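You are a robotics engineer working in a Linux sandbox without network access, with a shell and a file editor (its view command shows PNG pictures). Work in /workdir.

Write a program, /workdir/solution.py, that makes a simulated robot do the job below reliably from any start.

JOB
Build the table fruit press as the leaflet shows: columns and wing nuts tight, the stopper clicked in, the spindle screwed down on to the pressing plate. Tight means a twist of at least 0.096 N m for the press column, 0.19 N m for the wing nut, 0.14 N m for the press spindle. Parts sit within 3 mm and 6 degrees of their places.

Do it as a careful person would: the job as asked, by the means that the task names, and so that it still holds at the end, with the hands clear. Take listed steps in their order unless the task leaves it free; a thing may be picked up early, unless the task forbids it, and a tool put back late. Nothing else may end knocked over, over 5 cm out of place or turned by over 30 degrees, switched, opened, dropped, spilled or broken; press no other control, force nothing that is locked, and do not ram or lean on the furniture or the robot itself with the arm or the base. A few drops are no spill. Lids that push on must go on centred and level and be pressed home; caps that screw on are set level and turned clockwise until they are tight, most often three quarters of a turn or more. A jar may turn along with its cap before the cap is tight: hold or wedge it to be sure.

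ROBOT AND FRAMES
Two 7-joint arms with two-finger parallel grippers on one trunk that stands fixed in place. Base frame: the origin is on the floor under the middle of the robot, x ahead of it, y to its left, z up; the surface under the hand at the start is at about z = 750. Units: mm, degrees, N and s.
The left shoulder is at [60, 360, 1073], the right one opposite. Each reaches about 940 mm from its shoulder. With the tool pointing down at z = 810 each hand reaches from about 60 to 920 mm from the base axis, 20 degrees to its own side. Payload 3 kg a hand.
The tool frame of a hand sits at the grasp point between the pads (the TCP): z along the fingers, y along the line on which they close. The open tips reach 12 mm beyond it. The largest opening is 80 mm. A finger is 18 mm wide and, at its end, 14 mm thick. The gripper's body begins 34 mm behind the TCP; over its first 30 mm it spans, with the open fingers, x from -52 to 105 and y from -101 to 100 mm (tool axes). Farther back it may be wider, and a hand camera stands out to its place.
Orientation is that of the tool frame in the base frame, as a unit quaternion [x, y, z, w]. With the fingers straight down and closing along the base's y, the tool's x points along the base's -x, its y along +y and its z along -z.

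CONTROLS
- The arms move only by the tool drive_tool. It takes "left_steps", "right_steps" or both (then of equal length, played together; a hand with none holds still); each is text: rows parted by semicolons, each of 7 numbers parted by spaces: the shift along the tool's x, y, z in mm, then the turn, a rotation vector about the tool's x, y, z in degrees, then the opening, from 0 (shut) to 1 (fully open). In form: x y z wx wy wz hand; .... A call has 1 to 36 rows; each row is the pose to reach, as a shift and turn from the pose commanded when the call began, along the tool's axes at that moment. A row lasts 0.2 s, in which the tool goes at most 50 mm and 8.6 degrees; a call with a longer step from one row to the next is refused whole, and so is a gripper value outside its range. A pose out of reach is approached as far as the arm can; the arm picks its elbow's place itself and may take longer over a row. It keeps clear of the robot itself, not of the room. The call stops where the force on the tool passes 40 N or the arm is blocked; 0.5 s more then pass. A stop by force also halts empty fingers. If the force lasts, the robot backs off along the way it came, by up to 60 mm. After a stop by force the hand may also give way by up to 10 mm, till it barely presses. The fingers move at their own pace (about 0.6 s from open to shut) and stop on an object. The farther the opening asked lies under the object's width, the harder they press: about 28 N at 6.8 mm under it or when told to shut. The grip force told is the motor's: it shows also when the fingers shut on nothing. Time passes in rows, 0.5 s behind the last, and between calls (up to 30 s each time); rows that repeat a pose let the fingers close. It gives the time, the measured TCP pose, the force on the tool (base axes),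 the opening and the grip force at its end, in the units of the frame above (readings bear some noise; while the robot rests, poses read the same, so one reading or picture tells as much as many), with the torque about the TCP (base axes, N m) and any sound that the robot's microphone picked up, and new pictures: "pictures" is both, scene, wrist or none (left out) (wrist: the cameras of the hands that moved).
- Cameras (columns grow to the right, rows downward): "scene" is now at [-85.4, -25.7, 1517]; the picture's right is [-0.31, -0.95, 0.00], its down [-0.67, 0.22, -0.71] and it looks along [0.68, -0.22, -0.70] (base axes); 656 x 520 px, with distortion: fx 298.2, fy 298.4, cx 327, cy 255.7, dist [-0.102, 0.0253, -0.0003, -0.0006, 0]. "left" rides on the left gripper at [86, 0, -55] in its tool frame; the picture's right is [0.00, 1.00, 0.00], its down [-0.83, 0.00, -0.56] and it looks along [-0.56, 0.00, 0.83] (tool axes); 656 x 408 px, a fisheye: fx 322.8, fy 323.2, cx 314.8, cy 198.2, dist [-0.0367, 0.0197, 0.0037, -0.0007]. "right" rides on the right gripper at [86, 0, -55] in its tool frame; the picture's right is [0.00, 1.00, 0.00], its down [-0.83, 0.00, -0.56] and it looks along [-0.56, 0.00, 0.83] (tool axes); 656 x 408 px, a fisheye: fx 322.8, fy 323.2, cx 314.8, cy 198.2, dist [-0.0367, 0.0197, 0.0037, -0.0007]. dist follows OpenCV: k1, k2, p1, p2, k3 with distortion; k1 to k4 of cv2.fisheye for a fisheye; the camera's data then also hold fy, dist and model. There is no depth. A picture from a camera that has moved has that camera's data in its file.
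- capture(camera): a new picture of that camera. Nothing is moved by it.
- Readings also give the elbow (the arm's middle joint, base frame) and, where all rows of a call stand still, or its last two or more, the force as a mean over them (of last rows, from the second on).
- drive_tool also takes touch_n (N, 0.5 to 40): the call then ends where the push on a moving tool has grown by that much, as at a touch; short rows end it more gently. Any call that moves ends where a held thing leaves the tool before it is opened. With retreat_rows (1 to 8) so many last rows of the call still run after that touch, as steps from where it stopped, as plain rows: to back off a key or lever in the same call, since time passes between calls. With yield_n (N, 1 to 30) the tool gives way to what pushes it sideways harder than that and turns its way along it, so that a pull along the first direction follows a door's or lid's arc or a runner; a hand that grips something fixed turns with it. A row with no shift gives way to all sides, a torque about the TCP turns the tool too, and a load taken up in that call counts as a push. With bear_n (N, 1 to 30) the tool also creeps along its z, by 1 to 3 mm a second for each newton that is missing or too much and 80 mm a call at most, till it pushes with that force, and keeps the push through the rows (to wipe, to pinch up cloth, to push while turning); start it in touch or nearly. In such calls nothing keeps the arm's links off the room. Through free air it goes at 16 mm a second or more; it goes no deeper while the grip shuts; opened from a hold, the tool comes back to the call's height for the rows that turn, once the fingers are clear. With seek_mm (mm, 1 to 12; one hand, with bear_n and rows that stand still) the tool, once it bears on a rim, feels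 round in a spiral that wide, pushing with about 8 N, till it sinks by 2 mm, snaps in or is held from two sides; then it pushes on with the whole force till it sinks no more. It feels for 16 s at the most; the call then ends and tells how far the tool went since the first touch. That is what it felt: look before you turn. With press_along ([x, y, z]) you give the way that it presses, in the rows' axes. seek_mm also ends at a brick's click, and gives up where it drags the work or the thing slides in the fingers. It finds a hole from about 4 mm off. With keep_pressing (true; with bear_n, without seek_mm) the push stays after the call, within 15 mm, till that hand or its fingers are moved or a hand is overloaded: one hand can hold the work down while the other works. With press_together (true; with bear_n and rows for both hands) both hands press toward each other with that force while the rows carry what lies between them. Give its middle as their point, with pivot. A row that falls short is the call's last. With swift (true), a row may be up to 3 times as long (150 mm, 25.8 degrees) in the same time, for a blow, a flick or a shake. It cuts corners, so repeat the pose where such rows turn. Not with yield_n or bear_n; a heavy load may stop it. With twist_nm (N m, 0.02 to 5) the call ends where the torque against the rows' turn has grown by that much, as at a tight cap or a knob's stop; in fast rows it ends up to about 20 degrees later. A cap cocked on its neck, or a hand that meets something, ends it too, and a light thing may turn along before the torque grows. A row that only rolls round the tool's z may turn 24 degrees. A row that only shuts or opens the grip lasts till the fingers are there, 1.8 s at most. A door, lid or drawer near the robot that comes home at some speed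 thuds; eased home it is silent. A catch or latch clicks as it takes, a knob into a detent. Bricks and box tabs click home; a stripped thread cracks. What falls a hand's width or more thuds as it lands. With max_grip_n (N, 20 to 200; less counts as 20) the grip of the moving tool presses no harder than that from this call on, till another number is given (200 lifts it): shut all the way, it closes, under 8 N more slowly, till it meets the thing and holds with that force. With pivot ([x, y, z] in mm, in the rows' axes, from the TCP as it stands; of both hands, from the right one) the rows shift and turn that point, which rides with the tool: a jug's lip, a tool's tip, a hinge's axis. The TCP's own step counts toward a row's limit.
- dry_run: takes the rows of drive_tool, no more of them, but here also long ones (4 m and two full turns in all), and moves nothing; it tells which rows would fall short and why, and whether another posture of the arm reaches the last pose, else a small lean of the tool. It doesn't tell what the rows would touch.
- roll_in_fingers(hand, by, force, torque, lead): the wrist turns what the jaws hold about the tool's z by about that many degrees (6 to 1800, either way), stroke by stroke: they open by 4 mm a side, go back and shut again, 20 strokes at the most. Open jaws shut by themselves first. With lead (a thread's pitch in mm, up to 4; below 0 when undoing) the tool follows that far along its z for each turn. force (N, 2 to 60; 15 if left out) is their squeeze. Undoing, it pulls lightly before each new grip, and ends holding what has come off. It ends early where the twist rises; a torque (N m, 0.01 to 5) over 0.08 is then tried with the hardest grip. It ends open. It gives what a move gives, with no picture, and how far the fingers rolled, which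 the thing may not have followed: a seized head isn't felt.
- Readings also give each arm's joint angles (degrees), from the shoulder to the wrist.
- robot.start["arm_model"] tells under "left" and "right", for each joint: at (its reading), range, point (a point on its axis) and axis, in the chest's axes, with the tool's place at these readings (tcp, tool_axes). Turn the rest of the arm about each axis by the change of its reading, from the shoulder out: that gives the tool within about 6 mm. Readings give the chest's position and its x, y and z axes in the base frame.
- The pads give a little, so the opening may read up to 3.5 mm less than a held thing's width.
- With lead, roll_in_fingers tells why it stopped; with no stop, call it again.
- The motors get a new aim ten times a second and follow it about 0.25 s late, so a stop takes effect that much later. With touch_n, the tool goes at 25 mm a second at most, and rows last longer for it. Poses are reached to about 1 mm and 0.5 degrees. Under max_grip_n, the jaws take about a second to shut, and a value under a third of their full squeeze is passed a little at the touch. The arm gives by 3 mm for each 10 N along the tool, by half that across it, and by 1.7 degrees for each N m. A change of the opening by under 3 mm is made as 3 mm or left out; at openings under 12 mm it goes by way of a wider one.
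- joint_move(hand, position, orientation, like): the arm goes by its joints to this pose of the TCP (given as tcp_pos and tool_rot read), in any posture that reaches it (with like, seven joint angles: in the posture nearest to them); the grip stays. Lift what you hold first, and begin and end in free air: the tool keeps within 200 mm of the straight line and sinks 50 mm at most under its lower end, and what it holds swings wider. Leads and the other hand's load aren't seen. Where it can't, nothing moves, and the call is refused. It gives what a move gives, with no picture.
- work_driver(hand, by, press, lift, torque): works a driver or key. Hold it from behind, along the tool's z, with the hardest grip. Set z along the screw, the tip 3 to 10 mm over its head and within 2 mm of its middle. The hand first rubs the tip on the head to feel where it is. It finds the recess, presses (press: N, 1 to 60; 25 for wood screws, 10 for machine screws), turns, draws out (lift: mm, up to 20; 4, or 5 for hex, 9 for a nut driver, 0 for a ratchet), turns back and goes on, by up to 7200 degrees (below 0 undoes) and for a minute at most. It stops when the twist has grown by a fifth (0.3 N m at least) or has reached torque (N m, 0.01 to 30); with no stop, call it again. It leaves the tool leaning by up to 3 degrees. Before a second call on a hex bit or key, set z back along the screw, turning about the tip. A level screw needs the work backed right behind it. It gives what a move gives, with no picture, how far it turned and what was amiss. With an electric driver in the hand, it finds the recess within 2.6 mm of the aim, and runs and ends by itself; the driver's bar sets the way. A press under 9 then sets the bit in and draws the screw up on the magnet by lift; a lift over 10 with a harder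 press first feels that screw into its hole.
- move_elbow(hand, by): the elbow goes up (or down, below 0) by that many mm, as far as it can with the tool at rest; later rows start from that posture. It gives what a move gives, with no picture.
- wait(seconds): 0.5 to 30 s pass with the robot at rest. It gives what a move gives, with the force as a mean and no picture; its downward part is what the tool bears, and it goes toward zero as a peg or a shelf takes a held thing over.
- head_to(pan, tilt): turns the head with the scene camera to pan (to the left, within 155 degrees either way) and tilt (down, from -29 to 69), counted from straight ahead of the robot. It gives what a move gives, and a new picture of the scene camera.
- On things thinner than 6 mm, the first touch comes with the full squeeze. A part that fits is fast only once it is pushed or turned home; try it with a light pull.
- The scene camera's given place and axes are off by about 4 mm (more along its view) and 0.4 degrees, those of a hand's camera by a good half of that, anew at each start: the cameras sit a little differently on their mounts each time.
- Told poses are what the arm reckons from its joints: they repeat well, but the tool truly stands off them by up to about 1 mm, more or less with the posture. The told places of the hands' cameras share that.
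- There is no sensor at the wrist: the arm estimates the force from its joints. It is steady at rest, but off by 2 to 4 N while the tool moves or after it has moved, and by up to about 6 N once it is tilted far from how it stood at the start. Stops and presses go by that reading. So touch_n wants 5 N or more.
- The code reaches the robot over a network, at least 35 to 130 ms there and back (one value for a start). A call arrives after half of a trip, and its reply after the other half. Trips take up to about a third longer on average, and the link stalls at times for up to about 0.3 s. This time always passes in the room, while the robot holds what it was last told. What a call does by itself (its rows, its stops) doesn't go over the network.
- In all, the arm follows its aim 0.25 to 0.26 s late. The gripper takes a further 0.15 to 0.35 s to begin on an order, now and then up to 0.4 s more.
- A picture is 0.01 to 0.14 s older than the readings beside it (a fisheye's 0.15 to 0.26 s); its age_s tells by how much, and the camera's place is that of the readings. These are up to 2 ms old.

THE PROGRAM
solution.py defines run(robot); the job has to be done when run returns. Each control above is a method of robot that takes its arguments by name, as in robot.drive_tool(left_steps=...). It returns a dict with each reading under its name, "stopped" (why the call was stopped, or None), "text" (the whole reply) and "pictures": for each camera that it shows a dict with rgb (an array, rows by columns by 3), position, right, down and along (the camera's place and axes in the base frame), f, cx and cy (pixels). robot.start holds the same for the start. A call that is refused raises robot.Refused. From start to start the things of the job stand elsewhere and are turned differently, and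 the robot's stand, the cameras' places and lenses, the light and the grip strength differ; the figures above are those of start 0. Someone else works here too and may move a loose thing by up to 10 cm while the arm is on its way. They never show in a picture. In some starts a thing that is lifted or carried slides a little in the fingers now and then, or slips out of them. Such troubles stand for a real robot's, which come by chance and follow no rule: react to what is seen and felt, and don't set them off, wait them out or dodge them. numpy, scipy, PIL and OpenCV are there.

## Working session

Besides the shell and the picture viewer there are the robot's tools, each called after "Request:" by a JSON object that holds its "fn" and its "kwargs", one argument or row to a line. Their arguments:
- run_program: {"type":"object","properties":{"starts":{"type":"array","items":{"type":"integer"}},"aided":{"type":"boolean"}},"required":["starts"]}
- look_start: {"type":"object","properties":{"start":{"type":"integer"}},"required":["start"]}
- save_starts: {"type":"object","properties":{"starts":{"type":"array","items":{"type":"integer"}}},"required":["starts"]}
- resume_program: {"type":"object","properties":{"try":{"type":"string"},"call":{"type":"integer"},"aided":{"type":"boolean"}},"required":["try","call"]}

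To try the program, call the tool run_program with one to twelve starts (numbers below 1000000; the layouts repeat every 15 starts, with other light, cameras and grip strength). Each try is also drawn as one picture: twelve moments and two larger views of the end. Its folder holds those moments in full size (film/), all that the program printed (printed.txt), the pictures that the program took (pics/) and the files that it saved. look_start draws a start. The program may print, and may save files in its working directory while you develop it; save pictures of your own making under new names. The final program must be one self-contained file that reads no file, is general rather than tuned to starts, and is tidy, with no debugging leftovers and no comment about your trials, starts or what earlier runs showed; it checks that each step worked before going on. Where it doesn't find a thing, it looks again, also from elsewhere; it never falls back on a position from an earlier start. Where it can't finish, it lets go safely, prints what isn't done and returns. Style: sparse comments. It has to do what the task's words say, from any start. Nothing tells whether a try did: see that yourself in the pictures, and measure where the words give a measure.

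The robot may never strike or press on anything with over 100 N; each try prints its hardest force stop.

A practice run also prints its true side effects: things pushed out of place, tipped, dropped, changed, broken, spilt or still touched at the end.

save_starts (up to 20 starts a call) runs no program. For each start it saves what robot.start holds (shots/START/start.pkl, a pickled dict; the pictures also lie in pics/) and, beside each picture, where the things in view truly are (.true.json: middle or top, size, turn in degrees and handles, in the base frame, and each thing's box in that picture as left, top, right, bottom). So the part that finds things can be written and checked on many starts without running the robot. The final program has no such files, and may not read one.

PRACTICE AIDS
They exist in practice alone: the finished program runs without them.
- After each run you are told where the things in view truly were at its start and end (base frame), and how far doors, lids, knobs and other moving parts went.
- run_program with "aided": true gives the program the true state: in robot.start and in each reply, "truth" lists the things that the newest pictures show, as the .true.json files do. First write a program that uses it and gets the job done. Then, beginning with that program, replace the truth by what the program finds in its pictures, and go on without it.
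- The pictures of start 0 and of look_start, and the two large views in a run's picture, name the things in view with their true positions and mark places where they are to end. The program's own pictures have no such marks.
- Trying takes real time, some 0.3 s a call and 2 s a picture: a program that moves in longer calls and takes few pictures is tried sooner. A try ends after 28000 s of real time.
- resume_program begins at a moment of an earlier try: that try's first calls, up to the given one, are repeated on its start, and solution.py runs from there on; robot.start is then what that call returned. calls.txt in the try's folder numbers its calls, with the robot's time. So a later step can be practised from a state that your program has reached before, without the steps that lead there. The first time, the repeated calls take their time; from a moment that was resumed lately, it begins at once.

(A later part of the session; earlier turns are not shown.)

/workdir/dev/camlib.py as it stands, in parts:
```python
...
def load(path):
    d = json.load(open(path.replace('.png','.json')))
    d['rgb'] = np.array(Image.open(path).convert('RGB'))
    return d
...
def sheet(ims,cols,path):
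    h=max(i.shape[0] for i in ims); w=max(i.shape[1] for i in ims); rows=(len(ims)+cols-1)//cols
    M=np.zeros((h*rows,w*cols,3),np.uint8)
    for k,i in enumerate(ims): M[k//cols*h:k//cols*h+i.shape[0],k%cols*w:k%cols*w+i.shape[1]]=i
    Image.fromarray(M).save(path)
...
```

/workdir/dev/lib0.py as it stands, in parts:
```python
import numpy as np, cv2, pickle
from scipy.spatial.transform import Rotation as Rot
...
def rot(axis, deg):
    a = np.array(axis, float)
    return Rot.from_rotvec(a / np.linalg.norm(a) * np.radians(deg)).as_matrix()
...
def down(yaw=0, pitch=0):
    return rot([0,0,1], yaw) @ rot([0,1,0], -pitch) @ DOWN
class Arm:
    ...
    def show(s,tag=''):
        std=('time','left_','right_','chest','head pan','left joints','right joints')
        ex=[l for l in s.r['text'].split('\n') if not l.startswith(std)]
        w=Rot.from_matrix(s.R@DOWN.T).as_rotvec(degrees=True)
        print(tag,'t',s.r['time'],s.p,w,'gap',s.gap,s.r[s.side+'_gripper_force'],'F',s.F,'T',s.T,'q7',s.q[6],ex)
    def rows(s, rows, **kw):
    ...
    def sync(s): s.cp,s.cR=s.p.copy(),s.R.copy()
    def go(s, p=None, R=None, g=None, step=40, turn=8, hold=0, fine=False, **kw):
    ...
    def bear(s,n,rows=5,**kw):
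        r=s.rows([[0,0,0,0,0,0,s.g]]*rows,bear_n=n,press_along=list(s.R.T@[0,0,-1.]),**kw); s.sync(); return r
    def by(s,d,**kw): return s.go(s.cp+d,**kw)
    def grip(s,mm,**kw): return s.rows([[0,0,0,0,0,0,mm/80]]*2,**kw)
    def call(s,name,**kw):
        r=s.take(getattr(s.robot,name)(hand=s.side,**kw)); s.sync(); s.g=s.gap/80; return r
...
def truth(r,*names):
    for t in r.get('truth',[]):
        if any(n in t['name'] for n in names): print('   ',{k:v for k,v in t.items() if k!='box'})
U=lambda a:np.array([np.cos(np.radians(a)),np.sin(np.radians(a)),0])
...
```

Request:
{"fn": "run_program", "kwargs": {
  "starts": [0],
  "aided": true
}}

```text
start 0: the program ran to its end; ended at 70 s after 29 calls; force stops 0; side effects: none; picture: runs/007_start0/film.png
truly, at the start (base frame, mm): basket slat middle [552.0, 162.0, 808.0], turned 0.0 degrees; basket slat middle [552.0, 116.0, 808.0], turned 0.0 degrees; basket slat middle [552.0, 70.0, 808.0], turned 0.0 degrees; basket slat middle [552.0, 24.0, 808.0], turned 0.0 degrees; basket slat middle [552.0, -22.0, 808.0], turned 0.0 degrees; basket slat middle [608.0, 162.0, 808.0], turned 0.0 degrees; basket slat middle [608.0, 116.0, 808.0], turned 0.0 degrees; basket slat middle [608.0, 70.0, 808.0], turned 0.0 degrees; basket slat middle [608.0, 24.0, 808.0], turned 0.0 degrees; basket slat middle [608.0, -22.0, 808.0], turned 0.0 degrees; basket hoop middle [763.0, 124.0, 771.0], turned -133.0 degrees; pressing plate middle [792.0, -420.0, 811.0], turned -8.0 degrees; cross bar middle [780.0, -210.0, 783.0], turned -90.0 degrees; drain stopper middle [513.0, -365.0, 770.0], turned -148.0 degrees; press column middle [615.0, -400.0, 825.0], turned -90.0 degrees; press column middle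 [680.0, -400.0, 825.0], turned -90.0 degrees
truly, at the end (base frame, mm): basket slat middle [552.0, 162.0, 808.0], turned 0.0 degrees; basket slat middle [552.0, 116.0, 808.0], turned 0.0 degrees; basket slat middle [552.0, 70.0, 808.0], turned 0.0 degrees; basket slat middle [552.0, 24.0, 808.0], turned 0.0 degrees; basket slat middle [552.0, -22.0, 808.0], turned 0.0 degrees; basket slat middle [608.0, 162.0, 808.0], turned 0.0 degrees; basket slat middle [608.0, 116.0, 808.0], turned 0.0 degrees; basket slat middle [608.0, 70.0, 808.0], turned 0.0 degrees; basket slat middle [608.0, 24.0, 808.0], turned 0.0 degrees; basket slat middle [608.0, -22.0, 808.0], turned 0.0 degrees; basket hoop middle [763.0, 124.0, 771.0], turned -133.0 degrees; pressing plate middle [792.0, -420.0, 811.0], turned -8.0 degrees; cross bar middle [780.0, -210.0, 783.0], turned -90.0 degrees; drain stopper middle [558.0, -210.0, 800.0], turned -170.0 degrees; press column middle [615.0, -400.0, 825.0], turned -90.0 degrees; press column middle [680.0, -400.0, 825.0], turned -90.0 degrees
 [18.0, 18.0, 39.0], 'yaw': 69.0, 'tilt': 85, 'foot_top_z': [832.0, 857.0]}
    {'name': 'drain stopper', 'centre': [520.0, -271.0, 770.0], 'size': [18.0, 18.0, 39.0], 'yaw': 69.0, 'tilt': 85, 'foot_top_z': [758.0, 783.0]}
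at t 28.3 [ 512.4 -270.6  777.6] [-68.73   0.18 166.24] gap 31.7 0.0 F [ 1.2 -1.2 -0.7] T [0.26 0.07 0.32] q7 -53.1 []
grip t 29.7 [ 512.3 -270.6  777.6] [-68.73   0.18 166.24] gap 16.9 28.0 F [ 1.1 -1.2 -0.6] T [0.27 0.08 0.32] q7 -53.1 []
    {'name': 'drain stopper', 'centre': [520.0, -271.0, 770.0], 'size': [18.0, 18.0, 39.0], 'yaw': 71.0, 'tilt': 86, 'foot_top_z': [758.0, 783.0]}
    {'name': 'drain stopper', 'centre': [520.0, -271.0, 871.0], 'size': [18.0, 18.0, 39.0], 'yaw': 71.0, 'tilt': 86, 'foot_top_z': [858.0, 883.0]}
up t 38.7 [ 512.7 -270.1  878.5] [  0.   -45.03  -0.12] gap 16.7 28.1 F [ 0.6 -2.5 -0.5] T [ 0.43 -0.02  0.48] q7 107.7 []
    {'name': 'drain stopper', 'centre': [520.0, -270.0, 870.0], 'size': [18.0, 18.0, 39.0], 'yaw': -166.0, 'tilt': 5, 'foot_top_z': [850.0, 891.0]}
[ 7.3  0.1 -8.5]
    {'name': 'drain stopper', 'centre': [558.0, -210.0, 811.0], 'size': [18.0, 18.0, 39.0], 'yaw': -166.0, 'tilt': 5, 'foot_top_z': [790.0, 831.0]}
STOP t 46.1 [ 552.7 -210.2  813.2] [  0.   -45.03  -0.12] gap 16.7 28.1 F [ 1.  -2.4  1.2] T [0.32 0.23 0.26] q7 107.2 ["stopped in row 5 (right hand): the force on the tool changed by as much as was asked; the commanded pose now lies on the row's line, as far along as the tool got"]
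    {'name': 'drain stopper', 'centre': [559.0, -210.0, 805.0], 'size': [18.0, 18.0, 39.0], 'yaw': -166.0, 'tilt': 5, 'foot_top_z': [785.0, 825.0]}
seek t 63.4 [ 557.1 -209.1  808.6] [ -0.12 -43.69  -0.23] gap 16.7 28.3 F [2.8 4.6 6.5] T [ 0.46 -0.1   0.47] q7 106.7 ['the right tool went since the first touch: [4.5, 1.1, -4.5]']
    {'name': 'drain stopper', 'centre': [561.0, -209.0, 801.0], 'size': [18.0, 18.0, 39.0], 'yaw': -165.0, 'tilt': 9, 'foot_top_z': [780.0, 821.0]}
bear t 66.1 [ 557.1 -209.2  808.6] [ -0.12 -43.79  -0.23] gap 16.7 28.1 F [ 3.   1.8 27.5] T [0.46 0.13 0.45] q7 106.8 []
    {'name': 'drain stopper', 'centre': [561.0, -209.0, 801.0], 'size': [18.0, 18.0, 39.0], 'yaw': -165.0, 'tilt': 9, 'foot_top_z': [780.0, 821.0]}
STOP t 70.2 [ 515.2 -212.2  842.6] [ -0.35 -43.28  -0.35] gap 31.7 0.2 F [ 0.2 -2.4 -1.7] T [ 0.39 -0.05  0.25] q7 104.9 []
    {'name': 'drain stopper', 'centre': [558.0, -210.0, 800.0], 'size': [18.0, 18.0, 39.0], 'yaw': -170.0, 'tilt': 0, 'foot_top_z': [780.0, 819.0]}
```

```bash
cd /workdir; head -8 runs/007_start0/printed.txt | cut -c1-250; ls -l --time-style=full-iso runs/007_start0 runs/007_start0/pics | awk '{print $7,$9}' | grep -v json | head -30; cd dev;  python3 -c "
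from camlib import *
import glob
fs=sorted(f for f in glob.glob('../runs/007_start0/pics/*.png') if '000_' not in f)
ims=[load(f)['rgb'][::-1,::-1][:300,130:550] for f in fs]
sheet(ims[:12],4,'../v.png')"
```

```text
grip t 6.9 [ 513.3 -365.8  775.8] [ -0.12   0.   -36.98] gap 16.7 27.9 F [ 1.1 -0.6  1.2] T [0.44 0.03 0.09] q7 36.2 []
    {'name': 'drain stopper', 'centre': [520.0, -271.0, 844.0], 'size': [18.0, 18.0, 39.0], 'yaw': 69.0, 'tilt': 85, 'foot_top_z': [832.0, 857.0]}
    {'name': 'drain stopper', 'centre': [520.0, -271.0, 770.0], 'size': [18.0, 18.0, 39.0], 'yaw': 69.0, 'tilt': 85, 'foot_top_z': [758.0, 783.0]}
at t 28.3 [ 512.4 -270.6  777.6] [-68.73   0.18 166.24] gap 31.7 0.0 F [ 1.2 -1.2 -0.7] T [0.26 0.07 0.32] q7 -53.1 []
grip t 29.7 [ 512.3 -270.6  777.6] [-68.73   0.18 166.24] gap 16.9 28.0 F [ 1.1 -1.2 -0.6] T [0.27 0.08 0.32] q7 -53.1 []
    {'name': 'drain stopper', 'centre': [520.0, -271.0, 770.0], 'size': [18.0, 18.0, 39.0], 'yaw': 71.0, 'tilt': 86, 'foot_top_z': [758.0, 783.0]}
    {'name': 'drain stopper', 'centre': [520.0, -271.0, 871.0], 'size': [18.0, 18.0, 39.0], 'yaw': 71.0, 'tilt': 86, 'foot_top_z': [858.0, 883.0]}
up t 38.7 [ 512.7 -270.1  878.5] [  0.   -45.03  -0.12] gap 16.7 28.1 F [ 0.6 -2.5 -0.5] T [ 0.43 -0.02  0.48] q7 107.7 []
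 
 
00:00:00.000000000 calls.txt
10:15:07.850498940 film
00:00:00.000000000 film.png
10:14:36.764566984 pics
10:14:36.786497455 printed.txt
10:08:35.293246010 solution.py
 
 
 
00:00:00.000000000 000_left.png
00:00:00.000000000 000_right.png
00:00:00.000000000 000_scene.png
00:00:00.000000000 005_right.png
00:00:00.000000000 009_right.png
00:00:00.000000000 013_right.png
00:00:00.000000000 014_right.png
00:00:00.000000000 020_right.png
00:00:00.000000000 022_right.png
00:00:00.000000000 025_right.png
00:00:00.000000000 027_right.png
00:00:00.000000000 029_right.png
00:00:00.000000000 030_right.png
00:00:00.000000000 031_right.png
00:00:00.000000000 032_right.png
00:00:00.000000000 033_right.png
00:00:00.000000000 035_right.png
00:00:00.000000000 037_right.png
```

View /workdir/v.png

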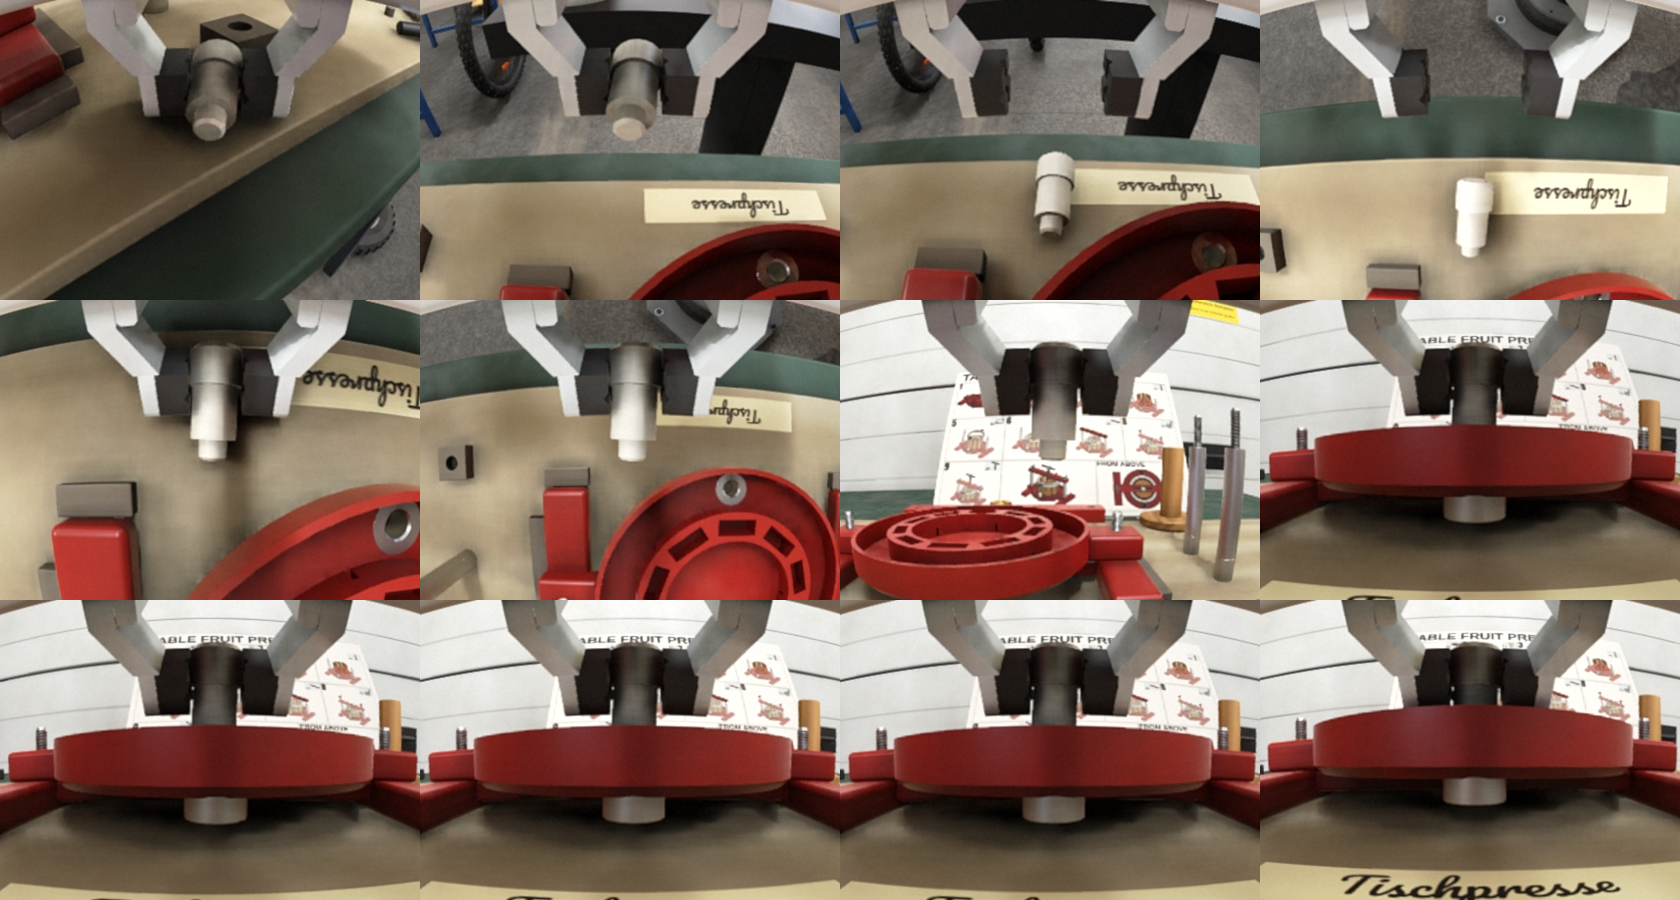

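```bash
cd /workdir; python3 - <<'EOF'
s=open('dev/lib0.py').read()
s=s.replace("import numpy as np, cv2, pickle","import numpy as np, cv2, pickle, time\nT0=time.time()")
s=s.replace("print(tag,'t',s.r['time'],","print(tag,'real',round(time.time()-T0),'t',s.r['time'],")
open('dev/lib0.py','w').write(s)
EOF
cat dev/lib0.py > solution.py; cat >> solution.py <<'EOF'
def run(robot):
    L, R = Arm(robot,'left'), Arm(robot,'right')
    R.show('start')
    R.go([520,-210,880]); R.go([559.5,-210,850],down(0),g=0,fine=True); R.show('above')
    R.go([559.5,-210,825],step=3,touch_n=6); R.show('touch')
    for n in (12,20,30):
        R.bear(n,rows=8); R.show('bear'); print([l for l in R.r['text'].split('\n') if 'sound' in l or 'click' in l], [k for k in R.r if not k.startswith(('left','right'))])
    R.go(R.cp-10*Z,step=1); R.show('push')
    R.go([559.5,-210,900],pictures='wrist'); truth(R.r,'stopper'); R.show('up')
    for col,st in (([615,-400],[630,-315]),([680,-400],[630,-105])):
        R.go([*R.cp[:2],960]); R.go([*col,940],down(0),g=.45); R.go([*col,859],fine=True); R.show('at col')
        R.grip(0); R.show('grip')
        R.go([*col,930],step=15); R.go([*st,930]); R.go([*st,913],fine=True); R.show('over')
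        R.go([*st,890],step=2,touch_n=6)
        R.call('roll_in_fingers',by=1800,force=20,torque=0.15,lead=1.25); R.show('roll')
    R.go([*R.cp[:2],970],pictures='wrist'); truth(R.r,'column','stopper'); R.show('end')
EOF
```

```text
(no output)
```

Request:
{"fn": "resume_program", "kwargs": {
  "try": "007_start0",
  "call": 29,
  "aided": true
}}

```text
start 0: the program ran to its end; ended at 245 s after 37 calls; force stops 1, the hardest at 41 N; side effects: none; picture: runs/008_start0/film.png
truly, at the start (base frame, mm): basket slat middle [552.0, 162.0, 808.0], turned 0.0 degrees; basket slat middle [552.0, 116.0, 808.0], turned 0.0 degrees; basket slat middle [552.0, 70.0, 808.0], turned 0.0 degrees; basket slat middle [552.0, 24.0, 808.0], turned 0.0 degrees; basket slat middle [552.0, -22.0, 808.0], turned 0.0 degrees; basket slat middle [608.0, 162.0, 808.0], turned 0.0 degrees; basket slat middle [608.0, 116.0, 808.0], turned 0.0 degrees; basket slat middle [608.0, 70.0, 808.0], turned 0.0 degrees; basket slat middle [608.0, 24.0, 808.0], turned 0.0 degrees; basket slat middle [608.0, -22.0, 808.0], turned 0.0 degrees; basket hoop middle [763.0, 124.0, 771.0], turned -133.0 degrees; pressing plate middle [792.0, -420.0, 811.0], turned -8.0 degrees; cross bar middle [780.0, -210.0, 783.0], turned -90.0 degrees; drain stopper middle [513.0, -365.0, 770.0], turned -148.0 degrees; press column middle [615.0, -400.0, 825.0], turned -90.0 degrees; press column middle [680.0, -400.0, 825.0], turned -90.0 degrees
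truly, at the end (base frame, mm): basket slat middle [552.0, 162.0, 808.0], turned 0.0 degrees; basket slat middle [552.0, 116.0, 808.0], turned 0.0 degrees; basket slat middle [552.0, 70.0, 808.0], turned 0.0 degrees; basket slat middle [552.0, 24.0, 808.0], turned 0.0 degrees; basket slat middle [552.0, -22.0, 808.0], turned 0.0 degrees; basket slat middle [608.0, 162.0, 808.0], turned 0.0 degrees; basket slat middle [608.0, 116.0, 808.0], turned 0.0 degrees; basket slat middle [608.0, 70.0, 808.0], turned 0.0 degrees; basket slat middle [608.0, 24.0, 808.0], turned 0.0 degrees; basket slat middle [608.0, -22.0, 808.0], turned 0.0 degrees; basket hoop middle [763.0, 124.0, 771.0], turned -133.0 degrees; pressing plate middle [792.0, -420.0, 811.0], turned -8.0 degrees; cross bar middle [780.0, -210.0, 783.0], turned -90.0 degrees; drain stopper middle [558.0, -210.0, 799.0], turned -170.0 degrees; press column middle [629.0, -315.0, 862.0], turned 12.0 degrees; press column middle [629.0, -105.0, 862.0], turned 11.0 degrees
']
grip real 411 t 99.1 [ 615.5 -399.7  858.8] [0.11 0.   0.  ] gap 15.7 28.7 F [-0.4  0.4  1.4] T [0.09 0.01 0.17] q7 39.8 ['stops so far: 1, the hardest at 41 N']
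over real 431 t 106.1 [ 630.4 -315.6  913.2] [0.11 0.   0.  ] gap 15.7 28.1 F [ 1.1  0.9 -1. ] T [0.14 0.23 0.  ] q7 45.9 ['stops so far: 1, the hardest at 41 N']
STOP real 441 t 108.5 [ 629.6 -315.2  898.9] [ 0.   -0.11  0.  ] gap 15.7 27.9 F [ 0.7 -0.6 -2.7] T [0.32 0.06 0.23] q7 46.4 ['stops so far: 1, the hardest at 41 N', "stopped in row 9 (right hand): the force on the tool changed by as much as was asked; the commanded pose now lies on the row's line, as far along as the tool got"]
roll real 692 t 168.4 [ 629.3 -314.6  895.5] [  0.25  -0.25 -80.92] gap 25.7 0.1 F [0.5 0.8 1. ] T [0.02 0.18 0.23] q7 89.0 ['stops so far: 1, the hardest at 41 N', 'fingers rolled: 980.0', 'strokes: 6']
at col real 707 t 174.8 [ 680.1 -400.1  859.5] [-0.11 -0.11 -0.23] gap 35.6 0.0 F [0.8 0.5 0.6] T [0.11 0.08 0.01] q7 4.4 ['stops so far: 1, the hardest at 41 N']
grip real 715 t 176.2 [ 680.1 -400.2  859.4] [-0.11 -0.11 -0.23] gap 15.7 28.3 F [0.8 0.1 0.5] T [0.1  0.07 0.01] q7 4.5 ['stops so far: 1, the hardest at 41 N']
over real 736 t 181.2 [ 629.9 -105.3  913.7] [0.23 0.11 0.23] gap 15.7 27.9 F [ 0.5  0.8 -0.8] T [0.05 0.15 0.12] q7 32.1 ['stops so far: 1, the hardest at 41 N']
STOP real 749 t 183.6 [ 629.6 -105.   899.5] [0.23 0.23 0.23] gap 15.7 28.4 F [-1.1  0.1  0.4] T [0.27 0.13 0.19] q7 33.1 ['stops so far: 1, the hardest at 41 N', "stopped in row 9 (right hand): the force on the tool changed by as much as was asked; the commanded pose now lies on the row's line, as far along as the tool got"]
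roll real 1027 t 243.5 [ 629.6 -105.1  895.6] [  0.62  -0.12 -80.02] gap 25.7 0.1 F [0.7 0.5 0.2] T [-0.02  0.26  0.04] q7 102.2 ['stops so far: 1, the hardest at 41 N', 'fingers rolled: 980.0', 'strokes: 6']
    {'name': 'drain stopper', 'centre': [558.0, -210.0, 799.0], 'size': [18.0, 18.0, 39.0], 'yaw': -170.0, 'tilt': 0, 'foot_top_z': [779.0, 818.0]}
    {'name': 'press column', 'centre': [629.0, -315.0, 862.0], 'size': [16.0, 16.0, 127.0], 'yaw': 12.0, 'tilt': 0, 'foot_top_z': [799.0, 926.0]}
    {'name': 'press column', 'centre': [629.0, -105.0, 862.0], 'size': [16.0, 16.0, 127.0], 'yaw': 11.0, 'tilt': 0, 'foot_top_z': [799.0, 926.0]}
end real 1031 t 244.5 [ 629.4 -105.   970.4] [  0.62  -0.12 -80.02] gap 25.7 0.0 F [ 0.6  0.7 -1. ] T [ 0.1   0.27 -0.04] q7 102.8 ['stops so far: 1, the hardest at 41 N']
```

```bash
cd /workdir; head -12 runs/008_start0/printed.txt | cut -c1-420
```

```text
start real 312 t 70.2 [ 515.4 -212.1  842.6] [ -0.47 -43.33  -0.47] gap 31.7 0.1 F [ 0.2 -2.4 -1.7] T [ 0.39 -0.05  0.25] q7 104.9 []
above real 327 t 76.9 [ 559.2 -209.7  850.3] [ 0.23 -0.23  0.23] gap 0.0 21.9 F [0.4 0.1 0.1] T [0.13 0.   0.12] q7 62.6 []
STOP real 332 t 79.2 [ 559.6 -210.2  831.8] [ 0.23 -0.23  0.23] gap 0.0 22.0 F [ 0.8 -0.1  1.2] T [0.24 0.09 0.05] q7 63.1 ["stopped in row 8 (right hand): the force on the tool changed by as much as was asked; the commanded pose now lies on the row's line, as far along as the tool got"]
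touch real 332 t 79.2 [ 559.6 -210.2  831.8] [ 0.23 -0.23  0.23] gap 0.0 22.0 F [ 0.8 -0.1  1.2] T [0.24 0.09 0.05] q7 63.1 ["stopped in row 8 (right hand): the force on the tool changed by as much as was asked; the commanded pose now lies on the row's line, as far along as the tool got"]
bear real 345 t 81.4 [ 560.  -210.   831.6] [ 0.23 -0.23  0.23] gap 0.0 21.7 F [-1.7 -1.3 10.8] T [0.16 0.12 0.07] q7 63.1 []
[] ['stopped', 'text', 'time', 'chest position', 'chest axes', 'head pan, tilt', 'truth', 'pictures']
bear real 360 t 83.7 [ 559.3 -210.2  830.8] [ 0.23 -0.23  0.23] gap 0.0 22.2 F [-2.9 -2.5 18.6] T [0.09 0.21 0.02] q7 63.1 ['heard: snap']
[] ['stopped', 'text', 'time', 'chest position', 'chest axes', 'head pan, tilt', 'heard', 'truth', 'pictures']
bear real 374 t 85.9 [ 559.4 -209.9  830.8] [ 0.11 -0.23  0.23] gap 0.0 22.0 F [-5.2 -4.1 28.8] T [0.03 0.27 0.04] q7 63.1 []
[] ['stopped', 'text', 'time', 'chest position', 'chest axes', 'head pan, tilt', 'truth', 'pictures']
STOP real 385 t 87.8 [ 560.6 -210.4  830.8] [ 0.23 -0.34  0.23] gap 1.4 4.1 F [-0.8 -1.2  9.8] T [0.01 0.13 0.05] q7 62.9 ['stops so far: 1, the hardest at 41 N', 'stopped in row 7 (right hand): the force on the tool passed its limit at 41 N (the readings are from after the stop); the commanded pose is now the measured one']
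push real 385 t 87.8 [ 560.6 -210.4  830.8] [ 0.23 -0.34  0.23] gap 1.4 4.1 F [-0.8 -1.2  9.8] T [0.01 0.13 0.05] q7 62.9 ['stops so far: 1, the hardest at 41 N', 'stopped in row 7 (right hand): the force on the tool passed its limit at 41 N (the readings are from after the stop); the commanded pose is now the measured one']
```

```bash
cd /workdir
cat >> dev/lib0.py <<'EOF'
def path(A,pts,**kw):
    rows=[]; p0,R0=A.cp,A.cR; p,R,g=p0,R0,A.g
    for q in pts:
        p1=np.array(q.get('p',p),float); R1=q.get('R',R); g=q.get('g',g)
        w=Rot.from_matrix(R.T@R1).as_rotvec(degrees=True)
        n=max(q.get('n',1),int(np.ceil(np.linalg.norm(p1-p)/48)),int(np.ceil(np.linalg.norm(w)/(20 if kw.get('swift') else 8.4))))
        for k in range(1,n+1):
            rows.append([*(R0.T@(p+(p1-p)*k/n-p0)),*Rot.from_matrix(R0.T@R@Rot.from_rotvec(w*k/n,degrees=True).as_matrix()).as_rotvec(degrees=True),g])
        p,R=p1,R1
    r=A.rows(rows,**kw); A.cp,A.cR=p,R
    if r['stopped'] or np.linalg.norm(A.cp-A.p)>4: A.show('STOP'); A.sync()
    return r
def twist(A,deg,dz=0,rate=23.5,pre=0,**kw):
    n=int(np.ceil(abs(deg)/rate)); g=kw.pop('g',A.g)
    r=A.rows([[0,0,0,0,0,0,g]]*pre+[[0,0,dz*k/n,0,0,deg*k/n,g] for k in range(1,n+1)],**kw)
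    A.cp=A.cp+A.cR[:,2]*dz; A.cR=A.cR@rot([0,0,1],deg)
    if r['stopped']: A.cR=down(yaw_of(A.R))
    return r
def yaw_of(R): return np.degrees(np.arctan2(-R[1,0],-R[0,0]))
EOF
cat dev/lib0.py > solution.py; cat >> solution.py <<'EOF'
C=np.array([630,-210,0.])
def expA(robot,L,R):
    slots=[(x,y) for y in (-22,24,70,116,162) for x in (552,608)]
    for k,(sx,sy) in enumerate(slots):
        th=[0,36,-36,72,-72,108,-108,144,-144,180][k]
        yaw=th-90 if th>=0 else th+90
        path(R,[dict(p=[*R.cp[:2],max(905,R.cp[2])]),dict(p=[sx,sy,880],R=down(-90 if yaw<0 else 90),g=.3),dict(p=[sx,sy,848]),dict(n=1)],swift=True)
        R.grip(0); R.show('grip'); e=R.p-[sx,sy,848]
        t=C+50*U(th)+893*Z
        path(R,[dict(p=[sx,sy,893],n=2),dict(p=t+5*Z,R=down(yaw)),dict(p=t-4*Z),dict(n=1)],swift=True,pictures='wrist' if k in(0,3,9) else 'none'); R.show('over')
        R.go(t-28*Z,step=4,touch_n=6)
        R.grip(20)
    R.go([*R.cp[:2],930],pictures='wrist'); truth(R.r,'slat')
    lug=np.array([763,124,0])+69*U(-133+90)
    print(lug)
    lug=np.array([763,124,0])+70*U(-43)
    R.go([450,-400,1000],down(0))
    L.go(lug+830*Z,down(137-360+0),g=.35) if 0 else None
    lug=np.array([763,124,0])+70*U(137)
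    L.go([600,250,950]); L.go(lug+900*Z,down(-43),g=.35); L.go(lug+778*Z,step=20,fine=True); L.grip(0); L.show('lug')
    L.by(120*Z,step=20,hold=2,pictures='wrist'); truth(L.r,'hoop')
    t=C+[-70,0,0]
    L.go(t+910*Z,down(0),pictures='wrist'); L.go(t+893*Z,fine=True,pictures='wrist'); truth(L.r,'hoop'); L.show('over')
    L.go(t+860*Z,step=3,touch_n=6,pictures='wrist'); truth(L.r,'hoop')
    L.bear(10,rows=3); L.show('bear')
    L.grip(28); L.by(60*Z,pictures='wrist'); truth(L.r,'hoop'); L.go([450,400,1050])
    plate(R)
def plate(R):
    R.go([700,-420,980],down(0)); R.go([792,-420,900],down(0),g=.6); R.go([792,-420,848],step=20,fine=True); R.grip(0); R.show('plate')
    R.by(130*Z); R.go(C+980*Z,down(45),fine=True,pictures='wrist'); truth(R.r,'plate')
    R.go(C+900*Z,step=15); R.go(C+865*Z,step=4,touch_n=6,pictures='wrist'); truth(R.r,'plate'); R.grip(44); R.by(90*Z,pictures='wrist'); truth(R.r,'plate','hoop')
def expB(robot,L,R):
    L.go([450,450,1100])
    for col,st in (([615,-400],[630,-315]),([680,-400],[630,-105])):
        R.go([*R.cp[:2],960]); R.go([*col,940],down(90),g=.45,swift=True,turn=20); R.go([*col,859],hold=1)
        R.grip(0)
        path(R,[dict(p=[*col,925],n=3),dict(p=[*st,925],R=down(200)),dict(p=[*st,912]),dict(n=1)],swift=True); R.show('over')
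        R.go([*st,890],step=4,touch_n=6); R.cp[:2]=st; R.cR=down(200)
        for k in range(6):
            r=twist(R,290,twist_nm=0.15,pre=3*(k>0),g=0); R.show('tw')
            if r['stopped']: break
            twist(R,-290,pre=2,g=.33)
        if col[0]==615:
            R.call('roll_in_fingers',by=90,force=20,torque=0.2,lead=1.25); R.show('roll')
        else:
            twist(R,-60,pre=2,g=.33)
            for k in range(4): twist(R,10,rate=5,pre=3*(k==0),g=0); R.show('slow')
            R.grip(26)
    R.go([*R.cp[:2],970],pictures='wrist'); truth(R.r,'column')
    plate(R)
    R.go([780,-210,950],down(90),g=.6); R.go([780,-245,830],pictures='wrist');R.go([780,-210,830]); R.go([780,-210,789],step=20,fine=True); R.grip(0); R.show('bar')
    R.by(170*Z); R.go(C+955*Z,fine=True,pictures='wrist'); truth(R.r,'bar'); R.go(C+905*Z,step=4,touch_n=6,pictures='wrist'); truth(R.r,'bar')
    R.grip(48); R.by(60*Z)
    # nut
    n=np.array([706,-578,0.])
    R.go(n+960*Z,down(90),g=.4); R.go(n+810*Z,pictures='wrist'); R.go(n+777*Z,step=15,fine=True); R.grip(0,pictures='wrist'); R.show('nut')
    R.by(180*Z); t=C+[0,-105,0]; R.go(t+960*Z); R.go(t+944*Z,down(135),fine=True,pictures='wrist'); R.go(t+925*Z,step=3,touch_n=6,pictures='wrist'); R.cp[:2]=t[:2]; R.cR=down(135)
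    for k in range(14):
        r=twist(R,180,twist_nm=0.15,pre=3*(k>0),g=0); R.show('tw')
        if r['stopped']: break
        twist(R,-180,pre=3,g=.58); R.by(-.6*Z) if k%2 else None
    for k in range(4): twist(R,4,rate=2,g=0); R.show('slow')
    R.grip(46); R.by(50*Z,pictures='wrist')
    # spindle
    s=U(-42); hub=np.array([491.8,-548.4,0]); p=hub+s*24+777.5*Z; Rm=down(138,-47)
    R.go([*p[:2],980],down(138)); R.go(p-Rm[:,2]*60,Rm,g=.3,pictures='wrist'); R.go(p,step=15,fine=True); R.grip(0,pictures='wrist'); R.show('spindle')
    R.by(120*Z,step=20,pictures='wrist'); R.go(None,down(70,0),swift=True,turn=15); R.go(None,down(0,45),swift=True,turn=15)
    h=np.array([615,-515.7,0])+[-8,0,0]
    R.go(h+850*Z); R.go(h+840*Z,fine=True,pictures='wrist'); R.go(h+805*Z,step=3,touch_n=6,pictures='wrist')
    if R.p[2]>828: R.bear(10,seek_mm=4); R.show('seek')
    R.grip(30); R.go(R.cp-R.cR[:,2]*60,pictures='wrist'); h=np.array([615,-515.7,0])
    R.go(h+900*Z,down(90),g=.4,pictures='wrist'); R.go(h+838*Z,step=15,fine=True,pictures='wrist'); R.grip(0); R.show('regrip')
    R.by(170*Z); R.go(C+1008*Z,down(140)); R.go(C+998*Z,fine=True,pictures='wrist'); R.go(C+970*Z,step=3,touch_n=6,pictures='wrist'); R.cp[:2]=C[:2]; R.cR=down(140)
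    for k in range(20):
        r=twist(R,180,dz=2,twist_nm=0.15,pre=3*(k>0),g=0,swift=True); R.show('tw')
        if r['stopped']: break
        path(R,[dict(g=.4,n=2),dict(p=R.cp+18*Z),dict(R=R.cR@rot([0,0,1],-90)),dict(R=R.cR@rot([0,0,1],-180)),dict(p=R.cp)],swift=True,pictures='wrist' if k%3==0 else 'none')
    for k in range(4): twist(R,4,rate=2,g=0); R.show('slow')
    R.grip(32); R.by(50*Z,pictures='wrist')
def run(robot):
    L, R = Arm(robot,'left'), Arm(robot,'right')
    if robot.start['pictures']['right']['f']==322.8:
        L.go([450,450,1100]); expA(robot,L,R)
    else: expB(robot,L,R)
EOF
```

```text
(no output)
```

Request:
{"fn": "run_program", "kwargs": {
  "starts": [0,15],
  "aided": true
}}

```text
start 0: the program ran to its end; ended at 164 s after 85 calls; force stops 0; side effects: none; picture: runs/009_start0/film.png
truly, at the start (base frame, mm): basket slat middle [552.0, 162.0, 808.0], turned 0.0 degrees; basket slat middle [552.0, 116.0, 808.0], turned 0.0 degrees; basket slat middle [552.0, 70.0, 808.0], turned 0.0 degrees; basket slat middle [552.0, 24.0, 808.0], turned 0.0 degrees; basket slat middle [552.0, -22.0, 808.0], turned 0.0 degrees; basket slat middle [608.0, 162.0, 808.0], turned 0.0 degrees; basket slat middle [608.0, 116.0, 808.0], turned 0.0 degrees; basket slat middle [608.0, 70.0, 808.0], turned 0.0 degrees; basket slat middle [608.0, 24.0, 808.0], turned 0.0 degrees; basket slat middle [608.0, -22.0, 808.0], turned 0.0 degrees; basket hoop middle [763.0, 124.0, 771.0], turned -133.0 degrees; pressing plate middle [792.0, -420.0, 811.0], turned -8.0 degrees; cross bar middle [780.0, -210.0, 783.0], turned -90.0 degrees; drain stopper middle [513.0, -365.0, 770.0], turned -148.0 degrees; press column middle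 [615.0, -400.0, 825.0], turned -90.0 degrees; press column middle [680.0, -400.0, 825.0], turned -90.0 degrees
truly, at the end (base frame, mm): basket slat middle [541.0, -301.0, 773.0], turned 161.0 degrees; basket slat middle [631.0, -270.0, 834.0], turned 72.0 degrees; basket slat middle [645.0, -256.0, 829.0], turned -72.0 degrees; basket slat middle [670.0, -239.0, 828.0], turned -36.0 degrees; basket slat middle [680.0, -210.0, 828.0], turned 0.0 degrees; basket slat middle [576.0, -234.0, 813.0], turned 2.0 degrees; basket slat middle [590.0, -180.0, 828.0], turned -36.0 degrees; basket slat middle [615.0, -162.0, 828.0], turned -72.0 degrees; basket slat middle [663.0, -158.0, 838.0], turned 72.0 degrees; basket slat middle [671.0, -180.0, 828.0], turned 36.0 degrees; basket hoop middle [630.0, -211.0, 865.0], turned -90.0 degrees; pressing plate middle [629.0, -210.0, 835.0], turned 37.0 degrees; cross bar middle [780.0, -210.0, 783.0], turned -90.0 degrees; drain stopper middle [513.0, -364.0, 770.0], turned -148.0 degrees; press column middle [615.0, -400.0, 825.0], turned -90.0 degrees; press column middle [680.0, -400.0, 825.0], turned -90.0 degrees
size': [9.0, 23.0, 85.0], 'yaw': 36.0, 'tilt': 1, 'foot_top_z': [786.0, 871.0]}
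[813.46  76.94   0.  ]
lug real 652 t 121.7 [711.9 171.5 778.5] [  0.12   0.   -42.92] gap 13.7 28.4 F [-0.8  0.7  0.8] T [-0.09 -0.23 -0.12] q7 -23.0 []
    {'name': 'basket hoop', 'centre': [763.0, 125.0, 891.0], 'size': [121.0, 156.0, 19.0], 'yaw': -133.0, 'tilt': 0, 'foot_top_z': [882.0, 901.0]}
    {'name': 'basket hoop', 'centre': [630.0, -210.0, 885.0], 'size': [121.0, 156.0, 19.0], 'yaw': -90.0, 'tilt': 0, 'foot_top_z': [876.0, 895.0]}
over real 719 t 131.3 [ 559.9 -210.1  892.3] [0. 0. 0.] gap 13.7 28.3 F [ 0.9 -1.3  0.2] T [ 0.18  0.07 -0.09] q7 50.5 []
STOP real 741 t 134.1 [ 561.3 -211.   871. ] [ 0.11 -0.34  0.  ] gap 13.7 27.8 F [-0.1  0.   1.1] T [-0.04 -0.04 -0.13] q7 50.8 ["stopped in row 10 (left hand): the force on the tool changed by as much as was asked; the commanded pose now lies on the row's line, as far along as the tool got"]
    {'name': 'basket hoop', 'centre': [631.0, -211.0, 865.0], 'size': [121.0, 156.0, 19.0], 'yaw': -90.0, 'tilt': 0, 'foot_top_z': [855.0, 875.0]}
bear real 752 t 135.3 [ 560.5 -211.3  870.8] [ 0.23 -0.8   0.  ] gap 13.7 27.6 F [-1.2 -0.1  9.7] T [ 0.15 -0.31 -0.17] q7 51.1 []
STOP real 766 t 138.0 [ 561.2 -209.8  925.1] [ 0.   -0.11  0.  ] gap 27.7 0.0 F [0.3 0.8 0.3] T [-0.16 -0.14 -0.04] q7 50.4 []
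    {'name': 'basket hoop', 'centre': [630.0, -211.0, 865.0], 'size': [121.0, 156.0, 19.0], 'yaw': -90.0, 'tilt': 0, 'foot_top_z': [855.0, 874.0]}
plate real 807 t 152.2 [ 792.2 -420.2  848.4] [ 0.11 -0.57 -0.11] gap 27.7 28.1 F [0.8 0.2 0.6] T [0.09 0.05 0.07] q7 -14.3 []
    {'name': 'pressing plate', 'centre': [630.0, -210.0, 943.0], 'size': [81.0, 81.0, 99.0], 'yaw': 37.0, 'tilt': 0, 'foot_top_z': [894.0, 993.0]}
STOP real 856 t 161.3 [ 630.8 -209.   871.8] [-0.24 -0.82 44.92] gap 27.7 27.9 F [0.6 0.5 1.2] T [0.04 0.18 0.12] q7 -35.2 ["stopped in row 9 (right hand): the force on the tool changed by as much as was asked; the commanded pose now lies on the row's line, as far along as the tool got"]
    {'name': 'pressing plate', 'centre': [631.0, -209.0, 835.0], 'size': [81.0, 81.0, 99.0], 'yaw': 37.0, 'tilt': 0, 'foot_top_z': [786.0, 885.0]}
    {'name': 'basket hoop', 'centre': [630.0, -211.0, 865.0], 'size': [121.0, 156.0, 19.0], 'yaw': -90.0, 'tilt': 0, 'foot_top_z': [855.0, 874.0]}
    {'name': 'pressing plate', 'centre': [629.0, -210.0, 835.0], 'size': [81.0, 81.0, 99.0], 'yaw': 37.0, 'tilt': 0, 'foot_top_z': [786.0, 885.0]}

start 15: the program ran to its end; ended at 157 s after 80 calls; force stops 0; side effects: none; picture: runs/009_start15/film.png
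truly, at the start (base frame, mm): basket slat middle [552.0, 162.0, 808.0], turned 0.0 degrees; basket slat middle [552.0, 116.0, 808.0], turned 0.0 degrees; basket slat middle [552.0, 70.0, 808.0], turned 0.0 degrees; basket slat middle [552.0, 24.0, 808.0], turned 0.0 degrees; basket slat middle [552.0, -22.0, 808.0], turned 0.0 degrees; basket slat middle [608.0, 162.0, 808.0], turned 0.0 degrees; basket slat middle [608.0, 116.0, 808.0], turned 0.0 degrees; basket slat middle [608.0, 70.0, 808.0], turned 0.0 degrees; basket slat middle [608.0, 24.0, 808.0], turned 0.0 degrees; basket slat middle [608.0, -22.0, 808.0], turned 0.0 degrees; basket hoop middle [763.0, 124.0, 771.0], turned -133.0 degrees; pressing plate middle [792.0, -420.0, 811.0], turned -8.0 degrees; cross bar middle [780.0, -210.0, 783.0], turned -90.0 degrees; drain stopper middle [513.0, -365.0, 770.0], turned -148.0 degrees; press column middle [615.0, -400.0, 825.0], turned -90.0 degrees; press column middle [680.0, -400.0, 825.0], turned -90.0 degrees
truly, at the end (base frame, mm): basket slat middle [546.0, -287.0, 788.0], turned -138.0 degrees; basket slat middle [632.0, -270.0, 833.0], turned 72.0 degrees; basket slat middle [645.0, -256.0, 829.0], turned -72.0 degrees; basket slat middle [670.0, -240.0, 828.0], turned -36.0 degrees; basket slat middle [680.0, -210.0, 828.0], turned 0.0 degrees; basket slat middle [576.0, -233.0, 813.0], turned 2.0 degrees; basket slat middle [590.0, -180.0, 828.0], turned -36.0 degrees; basket slat middle [615.0, -163.0, 828.0], turned -72.0 degrees; basket slat middle [645.0, -163.0, 829.0], turned 72.0 degrees; basket slat middle [670.0, -181.0, 829.0], turned 36.0 degrees; basket hoop middle [630.0, -212.0, 865.0], turned -91.0 degrees; pressing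 plate middle [630.0, -210.0, 835.0], turned 36.0 degrees; cross bar middle [780.0, -210.0, 783.0], turned -90.0 degrees; drain stopper middle [513.0, -365.0, 770.0], turned -148.0 degrees; press column middle [615.0, -400.0, 825.0], turned -90.0 degrees; press column middle [680.0, -400.0, 825.0], turned -90.0 degrees
 [  0.12   0.12 -42.92] gap 13.6 39.8 F [0.  0.4 0.2] T [-0.07 -0.16  0.02] q7 -23.2 []
    {'name': 'basket hoop', 'centre': [763.0, 125.0, 891.0], 'size': [121.0, 156.0, 19.0], 'yaw': -133.0, 'tilt': 0, 'foot_top_z': [882.0, 901.0]}
    {'name': 'basket hoop', 'centre': [630.0, -211.0, 888.0], 'size': [121.0, 156.0, 19.0], 'yaw': -90.0, 'tilt': 0, 'foot_top_z': [878.0, 898.0]}
over real 623 t 124.7 [ 560.  -210.3  894.4] [-0.23 -0.11 -0.11] gap 13.6 39.7 F [ 0.6  1.8 -0.4] T [-0.22 -0.08  0.03] q7 50.3 []
STOP real 642 t 127.5 [ 560.5 -210.8  871.3] [-0.11 -0.46 -0.11] gap 13.6 40.1 F [-0.1  0.2  0.4] T [ 0.04 -0.04  0.01] q7 50.5 ["stopped in row 11 (left hand): the force on the tool changed by as much as was asked; the commanded pose now lies on the row's line, as far along as the tool got"]
    {'name': 'basket hoop', 'centre': [630.0, -211.0, 865.0], 'size': [121.0, 156.0, 19.0], 'yaw': -90.0, 'tilt': 1, 'foot_top_z': [855.0, 875.0]}
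bear real 654 t 128.7 [ 560.8 -211.8  871.1] [ 0.   -0.46 -0.11] gap 13.6 40.3 F [0.1 0.  7.6] T [ 0.   -0.21  0.08] q7 50.6 []
STOP real 671 t 131.6 [ 560.4 -210.   925.5] [ 0.23  0.   -0.11] gap 27.5 0.2 F [1.  0.5 0.3] T [-0.08  0.04  0.02] q7 50.3 []
    {'name': 'basket hoop', 'centre': [630.0, -212.0, 865.0], 'size': [121.0, 156.0, 19.0], 'yaw': -90.0, 'tilt': 0, 'foot_top_z': [855.0, 874.0]}
STOP real 698 t 141.7 [ 793.  -420.   849.2] [-0.34 -0.69 -0.11] gap 48.4 0.0 F [ 1.1 -0.3 -0.7] T [ 0.16  0.23 -0.15] q7 -14.2 []
plate real 709 t 145.2 [ 792.2 -419.6  848.6] [-0.23 -0.69 -0.11] gap 27.8 40.3 F [ 1.4 -0.6 -0.6] T [ 0.19  0.44 -0.21] q7 -14.3 []
    {'name': 'pressing plate', 'centre': [630.0, -211.0, 943.0], 'size': [81.0, 81.0, 99.0], 'yaw': 37.0, 'tilt': 1, 'foot_top_z': [893.0, 993.0]}
STOP real 755 t 154.2 [ 630.2 -209.5  873. ] [-0.12  0.   44.67] gap 27.8 40.0 F [0.4 0.  1.6] T [-0.19  0.24  0.08] q7 -35.2 ["stopped in row 9 (right hand): the force on the tool changed by as much as was asked; the commanded pose now lies on the row's line, as far along as the tool got"]
    {'name': 'pressing plate', 'centre': [630.0, -210.0, 836.0], 'size': [81.0, 81.0, 99.0], 'yaw': 36.0, 'tilt': 1, 'foot_top_z': [786.0, 886.0]}
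    {'name': 'basket hoop', 'centre': [630.0, -212.0, 865.0], 'size': [121.0, 156.0, 19.0], 'yaw': -91.0, 'tilt': 0, 'foot_top_z': [855.0, 874.0]}
    {'name': 'pressing plate', 'centre': [630.0, -210.0, 835.0], 'size': [81.0, 81.0, 99.0], 'yaw': 36.0, 'tilt': 0, 'foot_top_z': [786.0, 885.0]}
```

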